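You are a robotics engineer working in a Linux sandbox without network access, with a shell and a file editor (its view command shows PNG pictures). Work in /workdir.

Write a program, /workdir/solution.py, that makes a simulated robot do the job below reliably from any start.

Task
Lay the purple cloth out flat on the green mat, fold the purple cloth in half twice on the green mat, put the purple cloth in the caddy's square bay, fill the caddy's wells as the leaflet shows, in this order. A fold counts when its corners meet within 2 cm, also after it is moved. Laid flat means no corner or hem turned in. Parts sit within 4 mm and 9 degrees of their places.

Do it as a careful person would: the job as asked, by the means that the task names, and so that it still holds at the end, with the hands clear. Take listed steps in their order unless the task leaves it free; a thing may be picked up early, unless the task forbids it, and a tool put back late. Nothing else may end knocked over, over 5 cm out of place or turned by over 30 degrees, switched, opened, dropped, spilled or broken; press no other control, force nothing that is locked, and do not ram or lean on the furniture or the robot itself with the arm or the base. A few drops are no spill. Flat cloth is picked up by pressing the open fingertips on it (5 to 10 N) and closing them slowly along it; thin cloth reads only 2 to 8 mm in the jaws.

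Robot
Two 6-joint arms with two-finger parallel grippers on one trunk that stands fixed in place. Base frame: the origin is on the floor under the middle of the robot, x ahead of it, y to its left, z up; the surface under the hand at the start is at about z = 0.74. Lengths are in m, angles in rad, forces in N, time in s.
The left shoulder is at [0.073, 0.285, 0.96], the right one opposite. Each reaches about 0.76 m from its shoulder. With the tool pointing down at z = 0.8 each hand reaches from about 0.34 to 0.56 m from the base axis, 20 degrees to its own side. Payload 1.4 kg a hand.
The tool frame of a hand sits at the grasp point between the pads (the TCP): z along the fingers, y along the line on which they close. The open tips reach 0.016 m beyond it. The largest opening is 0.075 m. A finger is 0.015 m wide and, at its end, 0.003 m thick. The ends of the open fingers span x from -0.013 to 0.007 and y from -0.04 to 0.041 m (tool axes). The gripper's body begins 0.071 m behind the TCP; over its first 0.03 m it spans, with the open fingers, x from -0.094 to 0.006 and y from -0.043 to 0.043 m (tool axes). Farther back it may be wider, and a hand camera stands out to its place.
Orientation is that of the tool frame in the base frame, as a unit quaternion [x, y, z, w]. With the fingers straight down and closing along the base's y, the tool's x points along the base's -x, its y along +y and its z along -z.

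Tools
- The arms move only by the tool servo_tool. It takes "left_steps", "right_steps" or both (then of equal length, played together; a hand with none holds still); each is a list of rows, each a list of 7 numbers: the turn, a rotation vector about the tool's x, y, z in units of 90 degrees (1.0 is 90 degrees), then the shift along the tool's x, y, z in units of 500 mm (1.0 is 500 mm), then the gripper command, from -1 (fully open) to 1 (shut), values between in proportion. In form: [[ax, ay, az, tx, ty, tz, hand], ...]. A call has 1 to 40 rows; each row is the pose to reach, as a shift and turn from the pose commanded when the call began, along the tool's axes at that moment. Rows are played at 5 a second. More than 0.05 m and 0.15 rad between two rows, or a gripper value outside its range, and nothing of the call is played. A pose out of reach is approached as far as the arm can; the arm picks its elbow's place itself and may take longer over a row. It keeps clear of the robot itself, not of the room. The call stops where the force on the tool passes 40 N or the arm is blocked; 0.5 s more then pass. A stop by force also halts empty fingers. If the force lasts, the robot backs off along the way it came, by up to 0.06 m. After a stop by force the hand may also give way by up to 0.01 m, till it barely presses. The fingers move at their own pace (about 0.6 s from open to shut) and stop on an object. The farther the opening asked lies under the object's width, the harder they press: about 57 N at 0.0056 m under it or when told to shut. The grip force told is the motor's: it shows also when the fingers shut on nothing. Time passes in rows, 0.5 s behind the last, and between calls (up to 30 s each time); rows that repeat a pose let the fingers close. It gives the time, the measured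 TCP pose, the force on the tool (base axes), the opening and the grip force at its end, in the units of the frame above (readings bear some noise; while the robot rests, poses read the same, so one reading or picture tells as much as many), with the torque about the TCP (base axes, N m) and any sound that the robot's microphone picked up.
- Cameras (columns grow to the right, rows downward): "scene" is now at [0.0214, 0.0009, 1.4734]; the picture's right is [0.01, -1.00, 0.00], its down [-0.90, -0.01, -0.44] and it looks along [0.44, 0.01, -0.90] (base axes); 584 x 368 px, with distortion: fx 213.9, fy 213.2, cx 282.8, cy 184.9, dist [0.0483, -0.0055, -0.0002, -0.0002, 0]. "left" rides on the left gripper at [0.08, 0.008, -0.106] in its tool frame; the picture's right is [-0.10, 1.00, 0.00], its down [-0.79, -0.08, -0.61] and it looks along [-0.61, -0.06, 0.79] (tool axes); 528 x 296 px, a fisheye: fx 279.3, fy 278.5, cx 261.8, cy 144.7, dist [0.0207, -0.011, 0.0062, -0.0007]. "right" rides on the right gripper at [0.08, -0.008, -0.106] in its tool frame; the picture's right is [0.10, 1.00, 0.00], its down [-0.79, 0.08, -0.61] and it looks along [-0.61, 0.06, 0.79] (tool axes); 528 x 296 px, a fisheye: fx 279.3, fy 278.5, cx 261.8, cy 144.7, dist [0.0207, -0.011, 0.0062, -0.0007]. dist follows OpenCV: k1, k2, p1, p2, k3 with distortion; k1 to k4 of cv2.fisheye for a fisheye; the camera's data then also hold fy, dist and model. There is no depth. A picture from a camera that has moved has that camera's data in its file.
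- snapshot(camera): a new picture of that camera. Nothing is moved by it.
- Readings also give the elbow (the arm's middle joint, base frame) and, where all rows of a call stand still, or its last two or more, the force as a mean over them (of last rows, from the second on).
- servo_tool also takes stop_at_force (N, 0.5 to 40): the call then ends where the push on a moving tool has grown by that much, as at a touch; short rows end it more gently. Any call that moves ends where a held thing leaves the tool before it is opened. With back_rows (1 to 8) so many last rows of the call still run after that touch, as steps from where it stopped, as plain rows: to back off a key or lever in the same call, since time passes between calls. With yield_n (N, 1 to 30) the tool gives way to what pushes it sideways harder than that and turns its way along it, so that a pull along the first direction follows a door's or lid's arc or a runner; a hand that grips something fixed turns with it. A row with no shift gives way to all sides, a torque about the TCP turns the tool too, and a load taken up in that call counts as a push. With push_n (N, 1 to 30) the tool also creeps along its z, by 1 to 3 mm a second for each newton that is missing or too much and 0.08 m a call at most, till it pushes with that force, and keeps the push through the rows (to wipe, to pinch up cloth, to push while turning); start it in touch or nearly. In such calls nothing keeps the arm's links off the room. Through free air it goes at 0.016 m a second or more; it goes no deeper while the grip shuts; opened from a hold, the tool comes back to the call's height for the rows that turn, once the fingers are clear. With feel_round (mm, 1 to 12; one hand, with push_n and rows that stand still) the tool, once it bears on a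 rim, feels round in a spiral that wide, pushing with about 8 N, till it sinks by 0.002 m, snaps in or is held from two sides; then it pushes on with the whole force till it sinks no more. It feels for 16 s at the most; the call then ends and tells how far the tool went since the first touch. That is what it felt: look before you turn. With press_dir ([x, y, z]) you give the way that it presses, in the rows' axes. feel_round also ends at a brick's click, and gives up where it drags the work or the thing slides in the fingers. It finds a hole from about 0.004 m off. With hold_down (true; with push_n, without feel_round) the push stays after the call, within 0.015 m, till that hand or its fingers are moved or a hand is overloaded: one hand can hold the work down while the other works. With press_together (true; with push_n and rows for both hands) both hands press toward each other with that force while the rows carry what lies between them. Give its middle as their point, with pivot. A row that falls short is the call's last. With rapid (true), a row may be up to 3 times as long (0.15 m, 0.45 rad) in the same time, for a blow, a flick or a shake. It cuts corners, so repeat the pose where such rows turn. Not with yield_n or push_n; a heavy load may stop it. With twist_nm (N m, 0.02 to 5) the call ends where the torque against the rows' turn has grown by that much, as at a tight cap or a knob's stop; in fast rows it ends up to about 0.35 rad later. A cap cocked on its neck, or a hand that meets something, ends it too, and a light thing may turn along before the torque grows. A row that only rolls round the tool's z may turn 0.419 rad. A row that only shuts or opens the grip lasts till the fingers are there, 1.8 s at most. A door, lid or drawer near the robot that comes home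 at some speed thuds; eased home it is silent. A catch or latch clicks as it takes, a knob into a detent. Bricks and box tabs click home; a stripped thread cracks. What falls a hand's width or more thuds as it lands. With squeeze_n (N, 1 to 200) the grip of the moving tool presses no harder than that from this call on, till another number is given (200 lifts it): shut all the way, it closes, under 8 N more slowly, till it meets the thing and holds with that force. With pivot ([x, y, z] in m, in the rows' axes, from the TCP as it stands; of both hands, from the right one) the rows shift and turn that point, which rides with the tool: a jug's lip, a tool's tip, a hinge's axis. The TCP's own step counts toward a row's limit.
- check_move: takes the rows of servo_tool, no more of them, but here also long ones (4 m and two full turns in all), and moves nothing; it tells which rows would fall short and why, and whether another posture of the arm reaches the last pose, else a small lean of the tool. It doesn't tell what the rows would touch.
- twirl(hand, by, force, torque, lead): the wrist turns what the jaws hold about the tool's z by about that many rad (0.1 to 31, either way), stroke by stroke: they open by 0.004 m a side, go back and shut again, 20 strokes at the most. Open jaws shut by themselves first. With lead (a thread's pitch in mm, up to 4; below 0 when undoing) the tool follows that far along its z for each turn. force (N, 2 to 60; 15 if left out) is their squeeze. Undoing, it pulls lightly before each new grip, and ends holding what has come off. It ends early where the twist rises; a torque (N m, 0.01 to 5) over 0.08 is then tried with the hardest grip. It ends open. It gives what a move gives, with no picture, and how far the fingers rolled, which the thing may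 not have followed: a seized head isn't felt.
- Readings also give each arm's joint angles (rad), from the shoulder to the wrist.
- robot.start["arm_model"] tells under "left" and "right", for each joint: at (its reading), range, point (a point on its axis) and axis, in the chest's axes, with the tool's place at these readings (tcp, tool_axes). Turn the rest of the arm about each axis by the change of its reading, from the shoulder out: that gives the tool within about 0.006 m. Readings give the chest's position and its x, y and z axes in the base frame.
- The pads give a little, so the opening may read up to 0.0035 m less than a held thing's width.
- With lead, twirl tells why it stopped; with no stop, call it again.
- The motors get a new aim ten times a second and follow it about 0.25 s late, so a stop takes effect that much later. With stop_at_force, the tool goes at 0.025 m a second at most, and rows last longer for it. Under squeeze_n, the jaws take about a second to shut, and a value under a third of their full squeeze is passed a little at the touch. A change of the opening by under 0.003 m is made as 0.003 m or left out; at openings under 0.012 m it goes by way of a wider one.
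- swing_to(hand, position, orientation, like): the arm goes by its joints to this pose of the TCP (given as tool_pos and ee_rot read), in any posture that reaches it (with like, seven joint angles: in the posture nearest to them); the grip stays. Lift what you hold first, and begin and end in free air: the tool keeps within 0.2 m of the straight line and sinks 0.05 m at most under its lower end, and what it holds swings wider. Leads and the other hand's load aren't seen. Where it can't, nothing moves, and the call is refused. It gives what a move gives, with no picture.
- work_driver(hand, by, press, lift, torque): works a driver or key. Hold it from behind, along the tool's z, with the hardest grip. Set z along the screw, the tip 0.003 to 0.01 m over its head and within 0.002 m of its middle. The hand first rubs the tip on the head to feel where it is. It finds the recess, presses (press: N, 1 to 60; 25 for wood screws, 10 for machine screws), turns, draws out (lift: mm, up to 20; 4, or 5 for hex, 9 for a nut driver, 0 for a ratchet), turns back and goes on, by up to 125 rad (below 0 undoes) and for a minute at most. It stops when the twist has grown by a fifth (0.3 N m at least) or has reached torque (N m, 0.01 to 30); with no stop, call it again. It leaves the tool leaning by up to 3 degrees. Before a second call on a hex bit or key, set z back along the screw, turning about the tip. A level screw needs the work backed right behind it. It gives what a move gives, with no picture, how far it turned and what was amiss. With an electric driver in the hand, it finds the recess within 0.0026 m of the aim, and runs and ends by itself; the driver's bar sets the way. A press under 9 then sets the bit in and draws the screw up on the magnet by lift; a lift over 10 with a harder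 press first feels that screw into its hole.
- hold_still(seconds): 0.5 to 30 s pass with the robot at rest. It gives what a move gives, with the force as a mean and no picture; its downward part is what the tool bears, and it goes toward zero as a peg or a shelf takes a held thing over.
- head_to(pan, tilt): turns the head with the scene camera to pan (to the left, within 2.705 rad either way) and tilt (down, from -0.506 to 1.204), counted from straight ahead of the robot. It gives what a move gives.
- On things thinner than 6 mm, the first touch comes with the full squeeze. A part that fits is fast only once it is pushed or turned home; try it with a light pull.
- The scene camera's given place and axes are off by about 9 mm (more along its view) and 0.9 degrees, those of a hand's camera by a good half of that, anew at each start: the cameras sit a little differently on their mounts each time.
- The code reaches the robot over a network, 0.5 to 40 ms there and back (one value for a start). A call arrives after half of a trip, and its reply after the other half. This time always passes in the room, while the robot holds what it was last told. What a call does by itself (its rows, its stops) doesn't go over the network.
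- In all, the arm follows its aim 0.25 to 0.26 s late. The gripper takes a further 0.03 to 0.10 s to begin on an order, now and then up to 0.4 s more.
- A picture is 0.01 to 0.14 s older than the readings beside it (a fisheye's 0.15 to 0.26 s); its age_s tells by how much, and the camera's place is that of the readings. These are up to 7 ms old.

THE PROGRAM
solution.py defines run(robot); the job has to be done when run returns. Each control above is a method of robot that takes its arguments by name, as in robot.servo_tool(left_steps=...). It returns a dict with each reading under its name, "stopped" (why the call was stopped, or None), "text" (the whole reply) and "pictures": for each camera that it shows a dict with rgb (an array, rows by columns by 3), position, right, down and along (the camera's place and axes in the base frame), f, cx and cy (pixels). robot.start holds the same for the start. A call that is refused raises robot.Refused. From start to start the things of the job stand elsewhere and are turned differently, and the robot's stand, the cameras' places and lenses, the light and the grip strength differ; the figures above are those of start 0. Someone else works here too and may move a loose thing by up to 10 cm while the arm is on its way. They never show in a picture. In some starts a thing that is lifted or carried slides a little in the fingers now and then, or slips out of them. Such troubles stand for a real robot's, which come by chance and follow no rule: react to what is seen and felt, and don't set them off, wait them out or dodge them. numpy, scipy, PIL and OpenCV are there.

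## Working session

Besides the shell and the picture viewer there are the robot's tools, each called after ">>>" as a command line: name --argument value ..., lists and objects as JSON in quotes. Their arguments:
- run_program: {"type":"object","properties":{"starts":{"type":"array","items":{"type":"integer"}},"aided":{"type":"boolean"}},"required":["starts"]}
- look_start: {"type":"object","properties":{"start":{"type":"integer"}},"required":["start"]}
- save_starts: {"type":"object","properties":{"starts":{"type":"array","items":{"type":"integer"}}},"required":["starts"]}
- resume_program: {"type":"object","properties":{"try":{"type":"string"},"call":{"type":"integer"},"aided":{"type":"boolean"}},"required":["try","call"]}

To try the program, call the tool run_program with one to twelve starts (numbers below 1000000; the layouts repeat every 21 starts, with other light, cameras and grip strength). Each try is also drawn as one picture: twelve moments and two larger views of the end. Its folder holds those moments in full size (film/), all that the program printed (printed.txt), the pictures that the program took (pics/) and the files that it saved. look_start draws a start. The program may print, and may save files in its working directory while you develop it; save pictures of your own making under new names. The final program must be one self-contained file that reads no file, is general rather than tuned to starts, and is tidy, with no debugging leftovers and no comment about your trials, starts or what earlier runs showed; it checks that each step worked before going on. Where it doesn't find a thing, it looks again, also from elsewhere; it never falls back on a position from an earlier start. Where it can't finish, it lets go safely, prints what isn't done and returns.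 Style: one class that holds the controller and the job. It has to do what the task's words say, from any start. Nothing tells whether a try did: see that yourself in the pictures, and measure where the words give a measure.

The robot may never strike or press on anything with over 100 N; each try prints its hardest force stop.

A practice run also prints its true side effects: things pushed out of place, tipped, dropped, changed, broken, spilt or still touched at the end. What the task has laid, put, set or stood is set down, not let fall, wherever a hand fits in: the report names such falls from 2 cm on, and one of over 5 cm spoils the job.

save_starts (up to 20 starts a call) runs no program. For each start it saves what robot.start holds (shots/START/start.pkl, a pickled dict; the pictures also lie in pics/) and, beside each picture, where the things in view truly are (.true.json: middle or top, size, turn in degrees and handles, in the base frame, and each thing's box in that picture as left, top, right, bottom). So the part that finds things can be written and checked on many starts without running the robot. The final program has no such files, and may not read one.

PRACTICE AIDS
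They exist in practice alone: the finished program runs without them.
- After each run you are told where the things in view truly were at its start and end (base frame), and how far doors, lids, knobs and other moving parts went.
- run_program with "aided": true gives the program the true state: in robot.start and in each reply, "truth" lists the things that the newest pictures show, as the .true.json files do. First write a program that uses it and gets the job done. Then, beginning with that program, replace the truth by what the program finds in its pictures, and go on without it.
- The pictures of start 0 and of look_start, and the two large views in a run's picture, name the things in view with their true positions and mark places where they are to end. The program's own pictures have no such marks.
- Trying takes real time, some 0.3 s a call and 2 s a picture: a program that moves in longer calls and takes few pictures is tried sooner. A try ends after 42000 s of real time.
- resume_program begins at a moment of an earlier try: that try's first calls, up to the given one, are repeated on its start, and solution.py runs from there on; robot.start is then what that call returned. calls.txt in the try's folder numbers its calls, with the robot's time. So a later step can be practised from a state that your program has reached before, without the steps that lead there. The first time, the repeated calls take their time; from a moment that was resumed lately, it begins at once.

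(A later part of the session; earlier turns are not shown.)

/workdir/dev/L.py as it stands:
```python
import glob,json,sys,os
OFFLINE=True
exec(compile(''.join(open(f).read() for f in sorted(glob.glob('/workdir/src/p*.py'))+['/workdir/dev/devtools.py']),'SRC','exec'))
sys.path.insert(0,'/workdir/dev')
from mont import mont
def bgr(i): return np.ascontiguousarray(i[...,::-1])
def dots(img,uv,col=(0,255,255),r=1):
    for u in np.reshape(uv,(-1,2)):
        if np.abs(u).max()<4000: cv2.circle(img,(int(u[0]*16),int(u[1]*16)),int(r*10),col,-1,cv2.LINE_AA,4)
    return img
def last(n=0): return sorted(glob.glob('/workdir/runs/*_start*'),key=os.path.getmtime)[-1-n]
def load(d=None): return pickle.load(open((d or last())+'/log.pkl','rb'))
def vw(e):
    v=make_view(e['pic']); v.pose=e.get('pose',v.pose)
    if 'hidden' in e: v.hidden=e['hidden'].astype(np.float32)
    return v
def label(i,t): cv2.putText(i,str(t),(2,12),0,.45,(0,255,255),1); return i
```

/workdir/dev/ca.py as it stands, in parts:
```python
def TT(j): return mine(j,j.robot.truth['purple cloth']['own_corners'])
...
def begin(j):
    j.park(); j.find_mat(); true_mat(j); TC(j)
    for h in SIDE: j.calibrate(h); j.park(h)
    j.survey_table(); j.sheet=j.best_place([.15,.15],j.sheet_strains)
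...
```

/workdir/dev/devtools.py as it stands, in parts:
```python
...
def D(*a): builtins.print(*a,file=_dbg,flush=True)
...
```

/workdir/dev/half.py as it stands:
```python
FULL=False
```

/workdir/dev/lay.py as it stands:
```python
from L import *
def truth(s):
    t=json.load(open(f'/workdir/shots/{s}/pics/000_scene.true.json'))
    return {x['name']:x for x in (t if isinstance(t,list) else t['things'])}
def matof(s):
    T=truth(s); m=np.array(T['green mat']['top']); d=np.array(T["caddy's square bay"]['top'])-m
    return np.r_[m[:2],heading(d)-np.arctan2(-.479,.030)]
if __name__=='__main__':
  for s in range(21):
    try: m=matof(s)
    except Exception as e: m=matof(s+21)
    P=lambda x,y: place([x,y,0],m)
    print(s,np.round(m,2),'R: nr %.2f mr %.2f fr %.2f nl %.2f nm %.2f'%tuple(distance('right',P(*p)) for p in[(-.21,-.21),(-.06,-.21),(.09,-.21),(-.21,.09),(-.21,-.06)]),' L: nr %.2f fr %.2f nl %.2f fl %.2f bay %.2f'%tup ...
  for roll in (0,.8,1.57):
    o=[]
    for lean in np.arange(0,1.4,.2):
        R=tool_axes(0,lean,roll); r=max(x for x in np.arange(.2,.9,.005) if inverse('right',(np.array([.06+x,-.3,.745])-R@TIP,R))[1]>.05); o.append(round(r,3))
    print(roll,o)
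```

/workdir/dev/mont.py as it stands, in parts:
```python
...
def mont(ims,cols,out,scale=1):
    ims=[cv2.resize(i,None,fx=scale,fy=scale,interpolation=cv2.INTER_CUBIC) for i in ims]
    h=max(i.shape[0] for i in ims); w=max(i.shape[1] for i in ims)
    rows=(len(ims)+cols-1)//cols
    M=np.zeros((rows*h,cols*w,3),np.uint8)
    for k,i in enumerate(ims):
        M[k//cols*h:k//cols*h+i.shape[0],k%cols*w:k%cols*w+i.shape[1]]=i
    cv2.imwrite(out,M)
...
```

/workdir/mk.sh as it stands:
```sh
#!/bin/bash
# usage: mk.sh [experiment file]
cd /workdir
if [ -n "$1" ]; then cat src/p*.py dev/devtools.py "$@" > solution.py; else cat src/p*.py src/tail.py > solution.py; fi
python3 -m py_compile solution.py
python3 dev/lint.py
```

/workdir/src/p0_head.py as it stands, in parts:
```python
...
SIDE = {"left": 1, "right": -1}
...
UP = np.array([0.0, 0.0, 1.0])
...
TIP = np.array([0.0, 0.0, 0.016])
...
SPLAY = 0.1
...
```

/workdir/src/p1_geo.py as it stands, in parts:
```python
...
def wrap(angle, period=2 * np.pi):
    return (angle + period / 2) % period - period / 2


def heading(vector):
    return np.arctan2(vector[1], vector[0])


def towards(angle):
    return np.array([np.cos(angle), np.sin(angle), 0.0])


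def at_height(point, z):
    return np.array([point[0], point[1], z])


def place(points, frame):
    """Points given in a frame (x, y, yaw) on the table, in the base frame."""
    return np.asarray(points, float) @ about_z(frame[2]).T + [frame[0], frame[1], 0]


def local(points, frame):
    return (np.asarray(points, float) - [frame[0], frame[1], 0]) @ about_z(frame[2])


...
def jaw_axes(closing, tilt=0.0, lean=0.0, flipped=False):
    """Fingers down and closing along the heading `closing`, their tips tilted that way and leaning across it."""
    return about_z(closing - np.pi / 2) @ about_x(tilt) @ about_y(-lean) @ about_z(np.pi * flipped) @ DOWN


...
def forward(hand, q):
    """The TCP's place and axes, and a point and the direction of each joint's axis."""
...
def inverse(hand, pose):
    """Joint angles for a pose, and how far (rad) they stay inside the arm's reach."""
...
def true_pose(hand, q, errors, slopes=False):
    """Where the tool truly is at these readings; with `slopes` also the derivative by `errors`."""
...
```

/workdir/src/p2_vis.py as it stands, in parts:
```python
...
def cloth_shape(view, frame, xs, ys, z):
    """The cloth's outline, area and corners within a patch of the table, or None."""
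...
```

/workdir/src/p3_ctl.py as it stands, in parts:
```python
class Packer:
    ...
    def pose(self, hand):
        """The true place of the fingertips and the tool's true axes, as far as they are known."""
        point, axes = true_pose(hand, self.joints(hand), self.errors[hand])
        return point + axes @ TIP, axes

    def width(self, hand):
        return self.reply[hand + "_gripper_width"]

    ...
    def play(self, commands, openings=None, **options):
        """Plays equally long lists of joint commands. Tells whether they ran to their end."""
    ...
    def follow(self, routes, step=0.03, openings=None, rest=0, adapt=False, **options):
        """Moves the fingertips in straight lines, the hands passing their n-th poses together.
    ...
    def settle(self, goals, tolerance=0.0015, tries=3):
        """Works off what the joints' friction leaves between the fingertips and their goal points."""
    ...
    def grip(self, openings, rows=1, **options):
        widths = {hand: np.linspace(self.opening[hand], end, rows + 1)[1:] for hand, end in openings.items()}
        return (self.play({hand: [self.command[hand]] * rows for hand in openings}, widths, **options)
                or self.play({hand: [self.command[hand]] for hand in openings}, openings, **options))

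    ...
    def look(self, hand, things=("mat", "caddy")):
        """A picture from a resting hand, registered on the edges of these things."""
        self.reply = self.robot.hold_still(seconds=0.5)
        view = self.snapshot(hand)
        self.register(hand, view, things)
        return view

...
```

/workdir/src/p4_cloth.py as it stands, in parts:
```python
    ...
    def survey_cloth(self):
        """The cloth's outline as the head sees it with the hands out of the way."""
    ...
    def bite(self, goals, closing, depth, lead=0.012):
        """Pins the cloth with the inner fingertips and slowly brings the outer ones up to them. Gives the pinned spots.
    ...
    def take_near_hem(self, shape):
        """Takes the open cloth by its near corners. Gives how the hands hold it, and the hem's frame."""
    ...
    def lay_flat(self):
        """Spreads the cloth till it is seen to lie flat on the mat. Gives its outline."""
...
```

View /workdir/view/a.png

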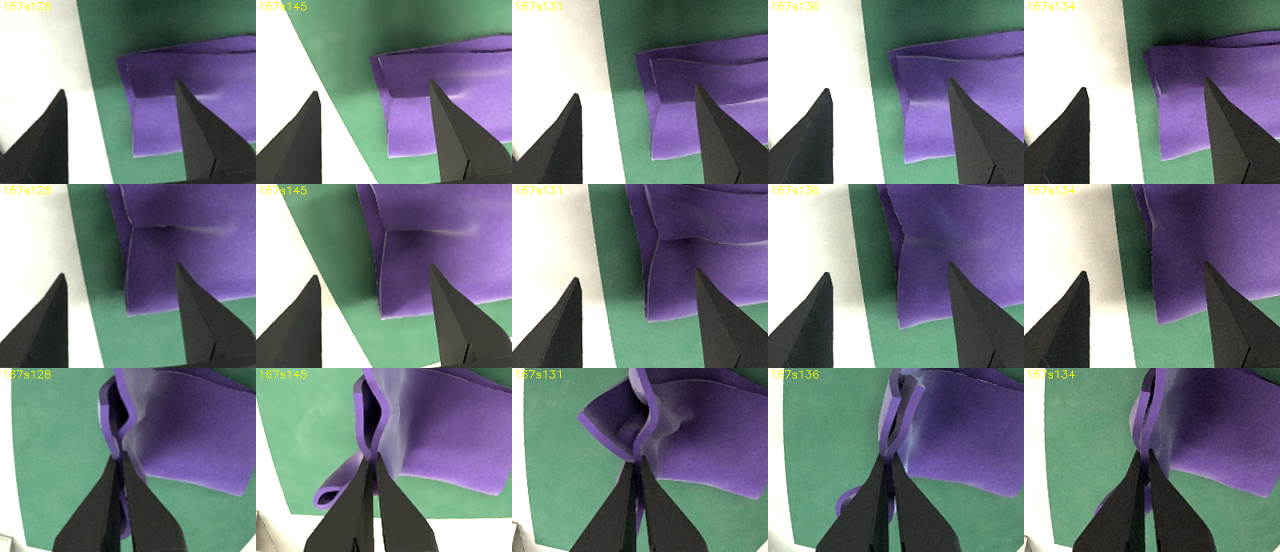

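```bash
cd /workdir && cat > dev/t80.py <<'E'
from lay import *
import re
rows=[]
for d in sorted(glob.glob('/workdir/runs/15[89]_*')+glob.glob('/workdir/runs/167_*')):
    t=open(d+'/dbg.txt').read(); f1=re.search(r'@\d+ A(-?\d+)/(-?\d+) B(-?\d+)/(-?\d+)\n',t); f2=re.search(r'A(-?\d+)/(-?\d+) B\S+ D(-?\d+)/(-?\d+) M',t)
    L=load(d); e=[e for e in L if e.get('tag','').startswith('fold_first r')][0]
    c=[x for x in e['truth'] if x['name']=='purple cloth'][0]; s=int(d.split('start')[1])%21
    try: tm=matof(s)
    except Exception: tm=matof(s+21)
    T=place(local(c['own_corners'],tm),e['mat']); p,R=e['tool']; tip=p+R@TIP; a=(T[0]-tip)@R; fl=np.sign(R[:,1]@towards(e['mat'][2])); a[:2]*=fl
    u=int(f2[1])-int(f2[3]); i=np.clip(bgr(e['pic']['rgb'])*1.6,0,255).astype(np.uint8)[40:220,170:350].copy()
    rows.append((u,'%s L%d f1 %s u%d fl%d sw%.1f A %.0f %.0f %.0f w%.1f'%(d[-3:],s,f1[1],u,fl,wrap(heading(R[:,1])-e['mat'][2],np.pi),*1e3*a,1e3*e['reply']['right_gripper_width']),label(i,'%s u%d'%(d[-3:],u))))
rows.sort(key=lambda r:r[0])
for r in rows: print(r[1])
mont([r[2] for r in rows],9,'/workdir/view/a.png',.8)
E
python3 dev/t80.py
```

```text
128 L2 f1 -3 u-23 fl-1 sw-0.0 A -8 -1 -2 w3.7
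145 L19 f1 1 u-21 fl-1 sw-0.3 A -9 -0 -2 w3.5
105 L0 f1 0 u-19 fl-1 sw0.0 A -11 -0 -2 w5.1
140 L14 f1 -14 u-17 fl-1 sw-0.1 A -4 -1 -2 w3.9
124 L19 f1 9 u-16 fl-1 sw-0.3 A -9 0 -1 w3.6
142 L16 f1 -7 u-15 fl-1 sw0.0 A -7 -2 -2 w4.1
131 L5 f1 3 u-14 fl-1 sw-0.0 A -6 -1 -7 w4.2
135 L9 f1 -8 u-14 fl-1 sw-0.3 A -9 0 -2 w3.7
109 L4 f1 6 u-13 fl-1 sw-0.1 A -11 -0 -4 w3.8
112 L7 f1 -13 u-13 fl-1 sw-0.1 A -8 -0 -2 w4.0
106 L1 f1 -9 u-12 fl-1 sw0.0 A -9 -2 -3 w3.8
143 L17 f1 -6 u-11 fl-1 sw-0.1 A -9 -1 -3 w3.5
137 L11 f1 7 u-10 fl-1 sw0.0 A -8 -1 -2 w3.7
113 L8 f1 -1 u-8 fl-1 sw-0.1 A -9 -2 -2 w4.6
114 L9 f1 5 u-6 fl-1 sw-0.4 A -8 2 -3 w4.3
146 L20 f1 6 u-6 fl-1 sw0.0 A -9 -1 -2 w3.8
118 L13 f1 4 u-5 fl-1 sw0.0 A -10 -2 -2 w3.9
134 L8 f1 -8 u-5 fl-1 sw-0.0 A -10 -1 -3 w3.7
130 L4 f1 8 u-3 fl-1 sw-0.1 A -10 -1 -4 w3.6
123 L18 f1 5 u1 fl-1 sw0.0 A -4 -0 -7 w2.7
120 L15 f1 4 u2 fl-1 sw-0.1 A -10 -1 -3 w3.5
111 L6 f1 0 u2 fl-1 sw0.0 A -6 -2 0 w3.7
136 L10 f1 3 u2 fl-1 sw-0.0 A -1 -1 -15 w3.2
117 L12 f1 6 u3 fl-1 sw0.0 A -5 -0 -6 w3.0
122 L17 f1 25 u5 fl-1 sw-0.1 A -9 -0 -4 w3.5
108 L3 f1 4 u8 fl-1 sw-0.1 A -10 -2 -3 w3.6
```

View /workdir/view/a.png

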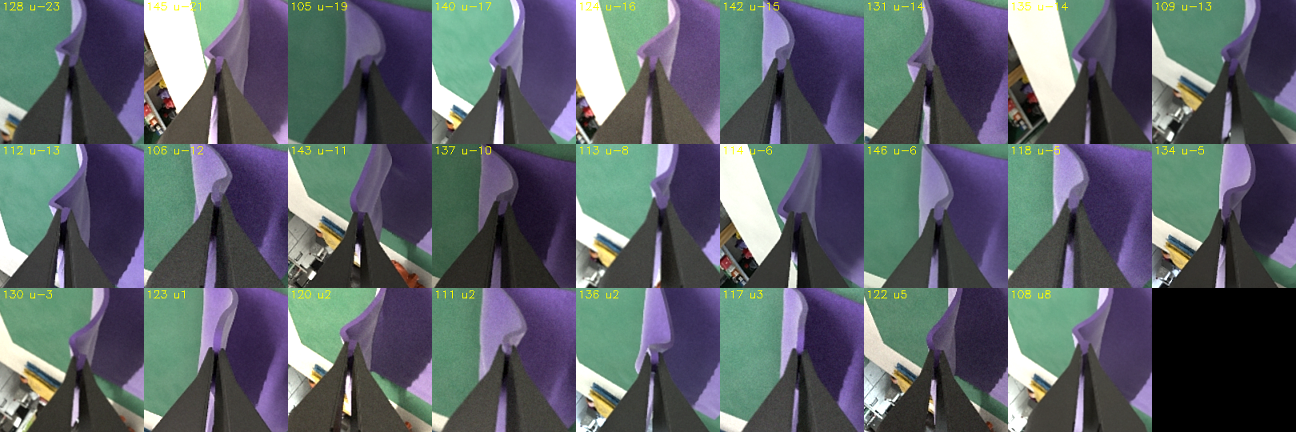

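```bash
cd /workdir && cat > dev/t81.py <<'E'
from lay import *
import re
rows=[]
for d in sorted(glob.glob('/workdir/runs/15[89]_*')+glob.glob('/workdir/runs/167_*')):
    t=open(d+'/dbg.txt').read(); f1=re.search(r'@\d+ A(-?\d+)/(-?\d+) B(-?\d+)/(-?\d+)\n',t); f2=re.search(r'A(-?\d+)/(-?\d+) B\S+ D(-?\d+)/(-?\d+) M',t)
    L=load(d); e=[e for e in L if e.get('tag','').startswith('fold_first r')][0]; s=int(d.split('start')[1])%21; e2=[x for x in L if x.get('tag')=='Xc1'][0]
    try: tm=matof(s)
    except Exception: tm=matof(s+21)
    cc=lambda e: place(local([x for x in e['truth'] if x['name']=='purple cloth'][0]['own_corners'],tm),e['mat'])
    T=cc(e); T2=cc(e2); p,R=e['tool']; tip=p+R@TIP; fr=np.r_[T[3,:2],heading(T[2]-T[3])-np.pi/2]
    lag=np.load(d+'/lag.npy'); lag=lag[lag[:,0]<0]; k=np.linalg.norm(lag[:,-3:]-e['reply']['right_tool_pos'],axis=1).argmin()
    err=pickle.load(open(d+'/state_%d.pkl'%e2['n'],'rb'))['errors']['right']; out=[]
    for r in lag[k+1:k+5]:
        P,A=true_pose('right',r[8:14],err); q=local(P+A@TIP,fr)
        if q[2]<.8: out.append('%.0f/%.0f'%(1e3*q[0],1e3*q[2]-741))
    sh=cloth_shape(vw(e2),e['mat'],np.arange(-0.36,0.36,0.002),np.arange(-0.72,0.4,0.002),.755); E=local(sh.edge,fr); far=E[(E[:,0]>.1)&(np.abs(E[:,1]-.04)<.02),0].mean()
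    u=int(f2[1])-int(f2[3]); rows.append((u,'%s f1 %s u%d look %.0f/%.0f Dmove %.0f crease %.0f'%(d[-3:],f1[1],u,1e3*local(tip,fr)[0],1e3*tip[2]-741,1e3*local(T2[3],fr)[0],1e3*far),*out))
for r in sorted(rows): print(*r[1:])
E
python3 dev/t81.py
```

```text
128 f1 -3 u-23 look 94/114 Dmove 0 crease 135 34/20 32/21
145 f1 1 u-21 look 96/118 Dmove 0 crease 136 30/17 27/15
105 f1 0 u-19 look 96/113 Dmove 0 crease 138 36/19 37/17 36/14 35/13
140 f1 -14 u-17 look 89/115 Dmove -0 crease 137 38/31 37/13 37/19 35/16
124 f1 9 u-16 look 100/113 Dmove 0 crease 135 33/14 31/15 29/14
142 f1 -7 u-15 look 95/112 Dmove 0 crease 137 34/17 35/16 36/17
131 f1 3 u-14 look 87/120 Dmove 0 crease 136 40/19 39/15 39/19 36/17
135 f1 -8 u-14 look 88/118 Dmove 0 crease 136 35/20 34/13 33/17 32/16
109 f1 6 u-13 look 96/118 Dmove -1 crease 138 33/16 34/16 34/16 36/14
112 f1 -13 u-13 look 93/118 Dmove 0 crease 134 40/22 38/9 41/22 40/25
106 f1 -9 u-12 look 91/113 Dmove 0 crease 137 32/16 32/16 34/17 35/19
143 f1 -6 u-11 look 89/123 Dmove -2 crease 135 32/11 36/24 33/14 33/15
137 f1 7 u-10 look 97/109 Dmove 0 crease 139 32/19 33/17 33/17 34/16
113 f1 -1 u-8 look 85/121 Dmove 0 crease 135 36/18 36/10 36/20 34/17
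114 f1 5 u-6 look 94/120 Dmove 0 crease 143 40/22 35/9 39/20 39/21
146 f1 6 u-6 look 101/117 Dmove 0 crease 140 28/16 30/16 33/17 34/17
118 f1 4 u-5 look 93/115 Dmove 0 crease 139 31/18 34/17 33/16 34/16
134 f1 -8 u-5 look 83/119 Dmove 0 crease 136 32/18 30/14 30/15 29/14
130 f1 8 u-3 look 101/121 Dmove -1 crease 139 33/21 35/13 31/16 31/15
123 f1 5 u1 look 117/117 Dmove 0 crease 143 26/17 24/17 30/21 28/17
111 f1 0 u2 look 92/116 Dmove 0 crease 141 29/16 31/14 34/19 34/17
120 f1 4 u2 look 101/125 Dmove 0 crease 143 30/10 32/15 29/15 28/15
136 f1 3 u2 look 83/114 Dmove 0 crease 142 29/24 25/12 30/20 30/17
117 f1 6 u3 look 124/118 Dmove 0 crease 144 23/15 24/15 26/18 25/17
122 f1 25 u5 look 100/113 Dmove -1 crease 142 41/26 41/16
108 f1 4 u8 look 101/116 Dmove -1 crease 143 35/18 36/18 32/11 33/12
```

```bash
cd /workdir && cat > dev/e63.py <<'E'
import json
def experiment(j):
    global CORNER_BITE
    begin(j); s=j.lay_flat(); rng=np.random.default_rng(int(1e6*j.mat[0])); out=[]; bite=j.bite
    for k,depth in enumerate(rng.permutation([.014,.018,.022,.026,.032,.018,.022])):
        CORNER_BITE=float(depth); lead=float(rng.choice([.004,.012])); rel=int(rng.integers(3)); j.bite=lambda g,c,d: bite(g,c,d,lead)
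        T0=TT(j)
        try: hold,fr=j.take_near_hem(s)
        except Trouble as e: D(e); break
        f=towards(fr[2]); P={h:j.pose(h) for h in SIDE}; w0={h:j.width(h) for h in SIDE}
        ax={h:jaw_axes(fr[2],.4,SPLAY*SIDE[h],hold[h][1]) for h in SIDE}
        j.follow({h:[(at_height(P[h][0],.8)+.004*SIDE[h]*np.cross(UP,f)-.003*f,ax[h])] for h in SIDE},.02,adapt=True); R={}
        for h,a,b in(('left',1,2),('right',0,3)):
            v=j.look(h); T=TT(j); tip=v.tool[0]+v.tool[1]@TIP
            R[h]=dict(h=h,k=k,depth=CORNER_BITE,lead=lead,rel=rel,w0=w0[h],w=j.width(h),z=float((T[a]-tip)@v.tool[1][:,2]),pleat=.3-np.linalg.norm(tip-T[b]),len0=np.linalg.norm(T0[a]-T0[b]),at=(P[h][0]-T0[a])@f)
        z=(.758,.758,.772)[rel]; G={h:at_height(P[h][0],z)-.009*f for h in SIDE}
        j.follow({h:[(G[h],ax[h])] for h in SIDE},.02,adapt=True); j.settle(G,.002,1); G={h:j.pose(h)[0] for h in SIDE}
        if rel==0: j.grip({h:.025 for h in SIDE},2)
        else:
            sh=np.linspace(0,1,6)[1:]; C={h:forward(h,j.command[h]) for h in SIDE}
            j.play({h:[inverse(h,(C[h][0]-(.004+.023*x)*f,C[h][1]))[0] for x in sh] for h in SIDE},{h:.05*sh for h in SIDE})
        s=j.survey_cloth(); T=TT(j)
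        for h,a,b in(('left',1,2),('right',0,3)): R[h].update(len1=np.linalg.norm(T[a]-T[b]),land=(G[h]-T[a])@f,zc=T[a][2]); out.append(R[h])
        json.dump(out,open('out.json','w'))
E
./mk.sh dev/cl.py dev/pa.py dev/ca.py dev/half.py dev/e63.py
```

```text
(no output)
```

>>> run_program --starts '[128,136,137,140,142,146,130,117]' --aided true

```text
start 128: the program crashed; ended at 236 s after 131 calls; force stops 0; side effects: none; picture: runs/168_start128/film.png
truly, at the start (base frame, m): purple cloth middle [0.501, 0.01, 0.749], its own corners [[0.594, -0.045, 0.762], [0.322, 0.05, 0.766], [0.378, 0.042, 0.748], [0.668, 0.048, 0.743]], 43% lying open; green mat top [0.548, 0.301, 0.741], turned -89.0 degrees; caddy's square bay top [0.585, -0.177, 0.745], turned -89.0 degrees; wax tin middle [0.412, -0.128, 0.76], turned -57.0 degrees; chrome paste tin middle [0.372, -0.392, 0.76], turned -126.0 degrees; alloy polish bottle middle [0.427, -0.319, 0.782], turned -61.0 degrees; touch-up paint bottle middle [0.361, -0.295, 0.77], turned 110.0 degrees; visor spray bottle middle [0.364, -0.221, 0.785], turned -42.0 degrees; saddle soap bottle middle [0.31, -0.083, 0.78], turned 64.0 degrees; spoke brush middle [0.422, -0.212, 0.777], turned 42.0 degrees
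truly, at the end (base frame, m): purple cloth middle [0.469, 0.251, 0.745], its own corners [[0.332, 0.089, 0.746], [0.307, 0.379, 0.746], [0.6, 0.391, 0.744], [0.618, 0.111, 0.744]], 100% lying open; green mat top [0.548, 0.301, 0.741], turned -89.0 degrees; caddy's square bay top [0.585, -0.177, 0.745], turned -89.0 degrees; wax tin middle [0.412, -0.128, 0.76], turned -57.0 degrees; chrome paste tin middle [0.372, -0.392, 0.76], turned -126.0 degrees; alloy polish bottle middle [0.427, -0.319, 0.782], turned -61.0 degrees; touch-up paint bottle middle [0.361, -0.295, 0.77], turned 110.0 degrees; visor spray bottle middle [0.364, -0.221, 0.785], turned -42.0 degrees; saddle soap bottle middle [0.31, -0.083, 0.78], turned 64.0 degrees; spoke brush middle [0.422, -0.212, 0.777], turned 42.0 degrees; orange t-shirt middle [0.397, 0.687, 0.778], its own corners (two of the hem, then the upper outer ends) [[0.324, 0.685, 0.741], [0.395, 0.7, 0.741], [0.453, 0.592, 0.741], [0.346, 0.769, 0.741]], the middle of its top edge [0.477, 0.678, 0.747], 19% lying open
Traceback (most recent call last):
  File "solution.py", line 2077, in run
    np.save('lag.npy',spy.lag); pickle.dump(spy.pics,open('log.pkl','wb')); mark(j,'end'); robot.head_to(pan=2.5,tilt=-.4)
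                                                                            ~~~~^^^^^^^^^
  File "solution.py", line 2057, in mark
    pickle.dump(state(j),open(f'state_{tag}.pkl','wb')); D('MARK',tag,j.robot.n,'t',round(j.reply['t']))
    ~~~~~~~~~~~^^^^^^^^^^^^^^^^^^^^^^^^^^^^^^^^^^^^^^^^
AttributeError: Can't get local object 'experiment.<locals>.<lambda>'

start 136: the program crashed; ended at 193 s after 109 calls; force stops 0; side effects: none; picture: runs/168_start136/film.png
truly, at the start (base frame, m): purple cloth middle [0.482, 0.069, 0.749], its own corners [[0.571, 0.008, 0.762], [0.306, 0.12, 0.766], [0.362, 0.109, 0.748], [0.652, 0.096, 0.743]], 43% lying open; green mat top [0.548, 0.356, 0.741], turned -93.0 degrees; caddy's square bay top [0.554, -0.123, 0.745], turned -93.0 degrees; wax tin middle [0.314, -0.125, 0.76], turned -27.0 degrees; chrome paste tin middle [0.35, -0.248, 0.76], turned -39.0 degrees; alloy polish bottle middle [0.312, -0.05, 0.782], turned 32.0 degrees; touch-up paint bottle middle [0.354, -0.328, 0.77], turned 153.0 degrees; visor spray bottle middle [0.404, -0.327, 0.785], turned -62.0 degrees; saddle soap bottle middle [0.417, -0.05, 0.78], turned 150.0 degrees; spoke brush middle [0.394, -0.154, 0.777], turned 117.0 degrees; caddy middle [0.551, -0.184, 0.755], turned -93.0 degrees
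truly, at the end (base frame, m): purple cloth middle [0.491, 0.306, 0.744], its own corners [[0.336, 0.162, 0.748], [0.335, 0.447, 0.754], [0.633, 0.454, 0.744], [0.632, 0.154, 0.744]], 100% lying open; green mat top [0.548, 0.356, 0.741], turned -93.0 degrees; caddy's square bay top [0.554, -0.123, 0.745], turned -93.0 degrees; wax tin middle [0.314, -0.125, 0.76], turned -27.0 degrees; chrome paste tin middle [0.35, -0.248, 0.76], turned -39.0 degrees; alloy polish bottle middle [0.312, -0.05, 0.782], turned 32.0 degrees; touch-up paint bottle middle [0.354, -0.328, 0.77], turned 153.0 degrees; visor spray bottle middle [0.404, -0.327, 0.785], turned -62.0 degrees; saddle soap bottle middle [0.417, -0.05, 0.78], turned 150.0 degrees; spoke brush middle [0.394, -0.154, 0.777], turned 117.0 degrees
Traceback (most recent call last):
  File "solution.py", line 2077, in run
    np.save('lag.npy',spy.lag); pickle.dump(spy.pics,open('log.pkl','wb')); mark(j,'end'); robot.head_to(pan=2.5,tilt=-.4)
                                                                            ~~~~^^^^^^^^^
  File "solution.py", line 2057, in mark
    pickle.dump(state(j),open(f'state_{tag}.pkl','wb')); D('MARK',tag,j.robot.n,'t',round(j.reply['t']))
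    ~~~~~~~~~~~^^^^^^^^^^^^^^^^^^^^^^^^^^^^^^^^^^^^^^^^
AttributeError: Can't get local object 'experiment.<locals>.<lambda>'

start 137: the program crashed; ended at 169 s after 104 calls; force stops 0; side effects: none; picture: runs/168_start137/film.png
truly, at the start (base frame, m): purple cloth middle [0.531, -0.209, 0.749], its own corners [[0.628, -0.255, 0.762], [0.349, -0.187, 0.766], [0.405, -0.189, 0.748], [0.693, -0.155, 0.743]], 43% lying open; green mat top [0.549, 0.085, 0.741], turned -83.0 degrees; caddy's square bay top [0.633, -0.387, 0.745], turned -83.0 degrees; wax tin middle [0.412, -0.489, 0.76], turned 68.0 degrees; chrome paste tin middle [0.462, -0.358, 0.76], turned -9.0 degrees; alloy polish bottle middle [0.499, -0.573, 0.782], turned 27.0 degrees; touch-up paint bottle middle [0.444, -0.639, 0.77], turned 32.0 degrees; visor spray bottle middle [0.435, -0.583, 0.785], turned -165.0 degrees; saddle soap bottle middle [0.396, -0.343, 0.78], turned -105.0 degrees; spoke brush middle [0.495, -0.501, 0.777], turned 171.0 degrees
truly, at the end (base frame, m): purple cloth middle [0.539, 0.086, 0.744], its own corners [[0.407, -0.091, 0.747], [0.365, 0.205, 0.75], [0.66, 0.255, 0.744], [0.7, -0.042, 0.744]], 100% lying open; green mat top [0.549, 0.085, 0.741], turned -83.0 degrees; caddy's square bay top [0.633, -0.387, 0.745], turned -83.0 degrees; wax tin middle [0.412, -0.489, 0.76], turned 68.0 degrees; chrome paste tin middle [0.462, -0.358, 0.76], turned -9.0 degrees; alloy polish bottle middle [0.499, -0.573, 0.782], turned 27.0 degrees; touch-up paint bottle middle [0.444, -0.639, 0.77], turned 32.0 degrees; visor spray bottle middle [0.435, -0.583, 0.785], turned -165.0 degrees; saddle soap bottle middle [0.396, -0.343, 0.78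], turned -105.0 degrees; spoke brush middle [0.495, -0.501, 0.777], turned 171.0 degrees; orange t-shirt middle [0.361, 0.454, 0.778], its own corners (two of the hem, then the upper outer ends) [[0.289, 0.446, 0.741], [0.358, 0.467, 0.741], [0.426, 0.366, 0.741], [0.302, 0.531, 0.741]], the middle of its top edge [0.441, 0.453, 0.747], 19% lying open
Traceback (most recent call last):
  File "solution.py", line 2077, in run
    np.save('lag.npy',spy.lag); pickle.dump(spy.pics,open('log.pkl','wb')); mark(j,'end'); robot.head_to(pan=2.5,tilt=-.4)
                                                                            ~~~~^^^^^^^^^
  File "solution.py", line 2057, in mark
    pickle.dump(state(j),open(f'state_{tag}.pkl','wb')); D('MARK',tag,j.robot.n,'t',round(j.reply['t']))
    ~~~~~~~~~~~^^^^^^^^^^^^^^^^^^^^^^^^^^^^^^^^^^^^^^^^
AttributeError: Can't get local object 'experiment.<locals>.<lambda>'

start 140: the program crashed; ended at 182 s after 106 calls; force stops 0; side effects: none; picture: runs/168_start140/film.png
truly, at the start (base frame, m): purple cloth middle [0.511, 0.047, 0.749], its own corners [[0.604, -0.008, 0.762], [0.332, 0.086, 0.766], [0.388, 0.079, 0.748], [0.678, 0.085, 0.743]], 43% lying open; green mat top [0.557, 0.338, 0.741], turned -89.0 degrees; caddy's square bay top [0.596, -0.14, 0.745], turned -89.0 degrees; wax tin middle [0.418, -0.08, 0.76], turned -17.0 degrees; chrome paste tin middle [0.442, -0.241, 0.76], turned 85.0 degrees; alloy polish bottle middle [0.447, -0.323, 0.782], turned -72.0 degrees; touch-up paint bottle middle [0.341, -0.212, 0.77], turned 87.0 degrees; visor spray bottle middle [0.353, -0.359, 0.785], turned 80.0 degrees; saddle soap bottle middle [0.401, -0.165, 0.78], turned -20.0 degrees; spoke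 brush middle [0.331, -0.023, 0.777], turned 53.0 degrees; caddy middle [0.597, -0.201, 0.755], turned -89.0 degrees
truly, at the end (base frame, m): purple cloth middle [0.495, 0.284, 0.744], its own corners [[0.351, 0.126, 0.75], [0.33, 0.416, 0.755], [0.627, 0.44, 0.744], [0.648, 0.142, 0.744]], 100% lying open; green mat top [0.557, 0.338, 0.741], turned -89.0 degrees; caddy's square bay top [0.596, -0.14, 0.745], turned -89.0 degrees; wax tin middle [0.418, -0.08, 0.76], turned -17.0 degrees; chrome paste tin middle [0.442, -0.241, 0.76], turned 85.0 degrees; alloy polish bottle middle [0.447, -0.323, 0.782], turned -72.0 degrees; touch-up paint bottle middle [0.341, -0.212, 0.77], turned 87.0 degrees; visor spray bottle middle [0.353, -0.359, 0.785], turned 80.0 degrees; saddle soap bottle middle [0.401, -0.165, 0.78], turned -20.0 degrees; spoke brush middle [0.331, -0.023, 0.777], turned 53.0 degrees; orange t-shirt middle [0.406, 0.723, 0.778], its own corners (two of the hem, then the upper outer ends) [[0.332, 0.722, 0.741], [0.403, 0.737, 0.741], [0.461, 0.629, 0.741], [0.354, 0.806, 0.741]], the middle of its top edge [0.485, 0.715, 0.747], 19% lying open
Traceback (most recent call last):
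  File "solution.py", line 2077, in run
    np.save('lag.npy',spy.lag); pickle.dump(spy.pics,open('log.pkl','wb')); mark(j,'end'); robot.head_to(pan=2.5,tilt=-.4)
                                                                            ~~~~^^^^^^^^^
  File "solution.py", line 2057, in mark
    pickle.dump(state(j),open(f'state_{tag}.pkl','wb')); D('MARK',tag,j.robot.n,'t',round(j.reply['t']))
    ~~~~~~~~~~~^^^^^^^^^^^^^^^^^^^^^^^^^^^^^^^^^^^^^^^^
AttributeError: Can't get local object 'experiment.<locals>.<lambda>'

start 142: the program crashed; ended at 176 s after 104 calls; force stops 0; side effects: none; picture: runs/168_start142/film.png
truly, at the start (base frame, m): purple cloth middle [0.491, -0.181, 0.749], its own corners [[0.589, -0.226, 0.762], [0.309, -0.16, 0.766], [0.366, -0.162, 0.748], [0.654, -0.126, 0.743]], 43% lying open; green mat top [0.507, 0.113, 0.741], turned -83.0 degrees; caddy's square bay top [0.595, -0.359, 0.745], turned -83.0 degrees; wax tin middle [0.443, -0.525, 0.76], turned 32.0 degrees; chrome paste tin middle [0.366, -0.461, 0.76], turned -83.0 degrees; alloy polish bottle middle [0.317, -0.226, 0.782], turned -176.0 degrees; touch-up paint bottle middle [0.447, -0.423, 0.77], turned -144.0 degrees; visor spray bottle middle [0.449, -0.604, 0.785], turned -143.0 degrees; saddle soap bottle middle [0.365, -0.397, 0.78], turned 143.0 degrees; spoke brush middle [0.441, -0.335, 0.777], turned 30.0 degrees
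truly, at the end (base frame, m): purple cloth middle [0.497, 0.115, 0.744], its own corners [[0.357, -0.056, 0.745], [0.326, 0.238, 0.751], [0.623, 0.281, 0.744], [0.653, -0.017, 0.744]], 100% lying open; green mat top [0.507, 0.113, 0.741], turned -83.0 degrees; caddy's square bay top [0.595, -0.359, 0.745], turned -83.0 degrees; wax tin middle [0.443, -0.525, 0.76], turned 32.0 degrees; chrome paste tin middle [0.366, -0.461, 0.76], turned -83.0 degrees; alloy polish bottle middle [0.317, -0.226, 0.782], turned -176.0 degrees; touch-up paint bottle middle [0.447, -0.423, 0.77], turned -144.0 degrees; visor spray bottle middle [0.449, -0.604, 0.785], turned -143.0 degrees; saddle soap bottle middle [0.365, -0.397, 0.78], turned 143.0 degrees; spoke brush middle [0.441, -0.335, 0.777], turned 30.0 degrees; orange t-shirt middle [0.318, 0.481, 0.778], its own corners (two of the hem, then the upper outer ends) [[0.245, 0.472, 0.741], [0.314, 0.494, 0.741], [0.382, 0.393, 0.741], [0.258, 0.558, 0.741]], the middle of its top edge [0.397, 0.48, 0.747], 19% lying open
Traceback (most recent call last):
  File "solution.py", line 2077, in run
    np.save('lag.npy',spy.lag); pickle.dump(spy.pics,open('log.pkl','wb')); mark(j,'end'); robot.head_to(pan=2.5,tilt=-.4)
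                                                                            ~~~~^^^^^^^^^
  File "solution.py", line 2057, in mark
    pickle.dump(state(j),open(f'state_{tag}.pkl','wb')); D('MARK',tag,j.robot.n,'t',round(j.reply['t']))
    ~~~~~~~~~~~^^^^^^^^^^^^^^^^^^^^^^^^^^^^^^^^^^^^^^^^
AttributeError: Can't get local object 'experiment.<locals>.<lambda>'

start 146: the program crashed; ended at 178 s after 106 calls; force stops 0; side effects: none; picture: runs/168_start146/film.png
truly, at the start (base frame, m): purple cloth middle [0.516, -0.191, 0.749], its own corners [[0.617, -0.229, 0.762], [0.333, -0.183, 0.766], [0.389, -0.181, 0.748], [0.674, -0.124, 0.743]], 43% lying open; green mat top [0.511, 0.104, 0.741], turned -79.0 degrees; caddy's square bay top [0.631, -0.36, 0.745], turned -79.0 degrees; wax tin middle [0.493, -0.434, 0.76], turned -71.0 degrees; chrome paste tin middle [0.487, -0.528, 0.76], turned -114.0 degrees; alloy polish bottle middle [0.471, -0.35, 0.782], turned 72.0 degrees; touch-up paint bottle middle [0.429, -0.458, 0.77], turned 133.0 degrees; visor spray bottle middle [0.402, -0.535, 0.785], turned 51.0 degrees; saddle soap bottle middle [0.359, -0.311, 0.78], turned 93.0 degrees; spoke brush middle [0.479, -0.603, 0.777], turned 114.0 degrees
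truly, at the end (base frame, m): purple cloth middle [0.504, 0.102, 0.744], its own corners [[0.375, -0.078, 0.746], [0.324, 0.213, 0.749], [0.618, 0.273, 0.744], [0.669, -0.02, 0.744]], 100% lying open; green mat top [0.511, 0.104, 0.741], turned -79.0 degrees; caddy's square bay top [0.631, -0.36, 0.745], turned -79.0 degrees; wax tin middle [0.493, -0.434, 0.76], turned -71.0 degrees; chrome paste tin middle [0.487, -0.528, 0.76], turned -114.0 degrees; alloy polish bottle middle [0.471, -0.35, 0.782], turned 72.0 degrees; touch-up paint bottle middle [0.429, -0.458, 0.77], turned 133.0 degrees; visor spray bottle middle [0.402, -0.535, 0.785], turned 51.0 degrees; saddle soap bottle middle [0.359, -0.311, 0.78], turned 93.0 degrees; spoke brush middle [0.479, -0.603, 0.777], turned 114.0 degrees; orange t-shirt middle [0.295, 0.457, 0.778], its own corners (two of the hem, then the upper outer ends) [[0.223, 0.443, 0.741], [0.291, 0.47, 0.741], [0.366, 0.374, 0.741], [0.23, 0.53, 0.741]], the middle of its top edge [0.375, 0.462, 0.747], 19% lying open
Traceback (most recent call last):
  File "solution.py", line 2077, in run
    np.save('lag.npy',spy.lag); pickle.dump(spy.pics,open('log.pkl','wb')); mark(j,'end'); robot.head_to(pan=2.5,tilt=-.4)
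                                                                            ~~~~^^^^^^^^^
  File "solution.py", line 2057, in mark
    pickle.dump(state(j),open(f'state_{tag}.pkl','wb')); D('MARK',tag,j.robot.n,'t',round(j.reply['t']))
    ~~~~~~~~~~~^^^^^^^^^^^^^^^^^^^^^^^^^^^^^^^^^^^^^^^^
AttributeError: Can't get local object 'experiment.<locals>.<lambda>'

start 130: the program crashed; ended at 193 s after 105 calls; force stops 0; side effects: none; picture: runs/168_start130/film.png
truly, at the start (base frame, m): purple cloth middle [0.485, 0.067, 0.749], its own corners [[0.561, -0.01, 0.762], [0.322, 0.151, 0.766], [0.375, 0.129, 0.748], [0.656, 0.061, 0.743]], 43% lying open; green mat top [0.604, 0.336, 0.741], turned -104.0 degrees; caddy's square bay top [0.519, -0.136, 0.745], turned -104.0 degrees; wax tin middle [0.35, -0.135, 0.76], turned 37.0 degrees; chrome paste tin middle [0.296, -0.302, 0.76], turned -45.0 degrees; alloy polish bottle middle [0.336, -0.237, 0.782], turned -118.0 degrees; touch-up paint bottle middle [0.283, -0.121, 0.77], turned 80.0 degrees; visor spray bottle middle [0.225, -0.309, 0.785], turned 80.0 degrees; saddle soap bottle middle [0.289, -0.025, 0.78], turned -131.0 degrees; spoke brush middle [0.202, -0.25, 0.777], turned 137.0 degrees; caddy middle [0.504, -0.195, 0.755], turned -104.0 degrees; polishing kit leaflet middle [0.752, -0.222, 0.873], turned -105.0 degrees
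truly, at the end (base frame, m): purple cloth middle [0.543, 0.299, 0.745], its own corners [[0.36, 0.183, 0.749], [0.423, 0.47, 0.752], [0.716, 0.413, 0.744], [0.636, 0.136, 0.744]], 100% lying open; green mat top [0.604, 0.336, 0.741], turned -104.0 degrees; caddy's square bay top [0.519, -0.136, 0.745], turned -104.0 degrees; wax tin middle [0.35, -0.135, 0.76], turned 37.0 degrees; chrome paste tin middle [0.296, -0.302, 0.76], turned -45.0 degrees; alloy polish bottle middle [0.336, -0.237, 0.782], turned -118.0 degrees; touch-up paint bottle middle [0.283, -0.121, 0.77], turned 80.0 degrees; visor spray bottle middle [0.225, -0.309, 0.785], turned 80.0 degrees; saddle soap bottle middle [0.289, -0.025, 0.78], turned -131.0 degrees; spoke brush middle [0.202, -0.25, 0.777], turned 137.0 degrees
Traceback (most recent call last):
  File "solution.py", line 2077, in run
    np.save('lag.npy',spy.lag); pickle.dump(spy.pics,open('log.pkl','wb')); mark(j,'end'); robot.head_to(pan=2.5,tilt=-.4)
                                                                            ~~~~^^^^^^^^^
  File "solution.py", line 2057, in mark
    pickle.dump(state(j),open(f'state_{tag}.pkl','wb')); D('MARK',tag,j.robot.n,'t',round(j.reply['t']))
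    ~~~~~~~~~~~^^^^^^^^^^^^^^^^^^^^^^^^^^^^^^^^^^^^^^^^
AttributeError: Can't get local object 'experiment.<locals>.<lambda>'

start 117: the program crashed; ended at 168 s after 105 calls; force stops 0; side effects: none; picture: runs/168_start117/film.png
truly, at the start (base frame, m): purple cloth middle [0.425, -0.22, 0.749], its own corners [[0.515, -0.279, 0.762], [0.247, -0.174, 0.766], [0.303, -0.184, 0.748], [0.593, -0.188, 0.743]], 43% lying open; green mat top [0.481, 0.069, 0.741], turned -91.0 degrees; caddy's square bay top [0.502, -0.41, 0.745], turned -91.0 degrees; wax tin middle [0.354, -0.432, 0.76], turned -89.0 degrees; chrome paste tin middle [0.328, -0.62, 0.76], turned 100.0 degrees; alloy polish bottle middle [0.352, -0.337, 0.782], turned -26.0 degrees; touch-up paint bottle middle [0.353, -0.501, 0.77], turned -58.0 degrees; visor spray bottle middle [0.259, -0.597, 0.785], turned 107.0 degrees; saddle soap bottle middle [0.26, -0.447, 0.78], turned 88.0 degrees; spoke brush middle [0.245, -0.385, 0.777], turned -16.0 degrees; caddy middle [0.501, -0.471, 0.755], turned -91.0 degrees
truly, at the end (base frame, m): purple cloth middle [0.473, 0.078, 0.744], its own corners [[0.324, -0.074, 0.749], [0.311, 0.215, 0.753], [0.609, 0.231, 0.744], [0.622, -0.068, 0.744]], 100% lying open; green mat top [0.481, 0.069, 0.741], turned -91.0 degrees; caddy's square bay top [0.502, -0.41, 0.745], turned -91.0 degrees; wax tin middle [0.354, -0.432, 0.76], turned -89.0 degrees; chrome paste tin middle [0.328, -0.62, 0.76], turned 100.0 degrees; alloy polish bottle middle [0.352, -0.337, 0.782], turned -26.0 degrees; touch-up paint bottle middle [0.353, -0.501, 0.77], turned -58.0 degrees; visor spray bottle middle [0.259, -0.597, 0.785], turned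 107.0 degrees; saddle soap bottle middle [0.26, -0.447, 0.78], turned 88.0 degrees; spoke brush middle [0.245, -0.385, 0.777], turned -16.0 degrees; orange t-shirt middle [0.345, 0.459, 0.778], its own corners (two of the hem, then the upper outer ends) [[0.272, 0.461, 0.741], [0.343, 0.473, 0.741], [0.397, 0.364, 0.741], [0.297, 0.544, 0.741]], the middle of its top edge [0.424, 0.448, 0.747], 19% lying open
Traceback (most recent call last):
  File "solution.py", line 2077, in run
    np.save('lag.npy',spy.lag); pickle.dump(spy.pics,open('log.pkl','wb')); mark(j,'end'); robot.head_to(pan=2.5,tilt=-.4)
                                                                            ~~~~^^^^^^^^^
  File "solution.py", line 2057, in mark
    pickle.dump(state(j),open(f'state_{tag}.pkl','wb')); D('MARK',tag,j.robot.n,'t',round(j.reply['t']))
    ~~~~~~~~~~~^^^^^^^^^^^^^^^^^^^^^^^^^^^^^^^^^^^^^^^^
AttributeError: Can't get local object 'experiment.<locals>.<lambda>'
```

```bash
cd /workdir && grep -h "EXC\|^!\|corner" runs/168_*/dbg.txt | cut -c1-150; cat > dev/t82.py <<'E'
import json,glob,sys,numpy as np
R=[r for f in sorted(glob.glob('/workdir/runs/%s/out.json'%sys.argv[1])) for r in json.load(open(f))]
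for h in('right','left'):
  for d in sorted({r['depth'] for r in R}):
    print(h[0],d,' '.join('%s%.1f/%.0f/%s%.0f/%.0f'%('L' if r['lead']>.01 else '',1e3*r['w'],1e3*r['pleat'],'abc'[r['rel']],1e3*r['land'],300-1e3*r['len1']) if r['w']>.0008 else 'Lx' if r['lead']>.01 else 'x' for r in sorted(R,key=lambda r:r['rel']) if r['h']==h and r['depth']==d))
E
python3 dev/t82.py '168_*'
```

```text
EXC AttributeError("Can't get local object 'experiment.<locals>.<lambda>'") ['experiment:2186', '_sc:2148']
!59  r:meet the other ar
EXC AttributeError("Can't get local object 'experiment.<locals>.<lambda>'") ['experiment:2186', '_sc:2148']
EXC AttributeError("Can't get local object 'experiment.<locals>.<lambda>'") ['experiment:2186', '_sc:2148']
EXC AttributeError("Can't get local object 'experiment.<locals>.<lambda>'") ['experiment:2186', '_sc:2148']
EXC AttributeError("Can't get local object 'experiment.<locals>.<lambda>'") ['experiment:2186', '_sc:2148']
EXC AttributeError("Can't get local object 'experiment.<locals>.<lambda>'") ['experiment:2186', '_sc:2148']
EXC AttributeError("Can't get local object 'experiment.<locals>.<lambda>'") ['experiment:2186', '_sc:2148']
EXC AttributeError("Can't get local object 'experiment.<locals>.<lambda>'") ['experiment:2186', '_sc:2148']
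```

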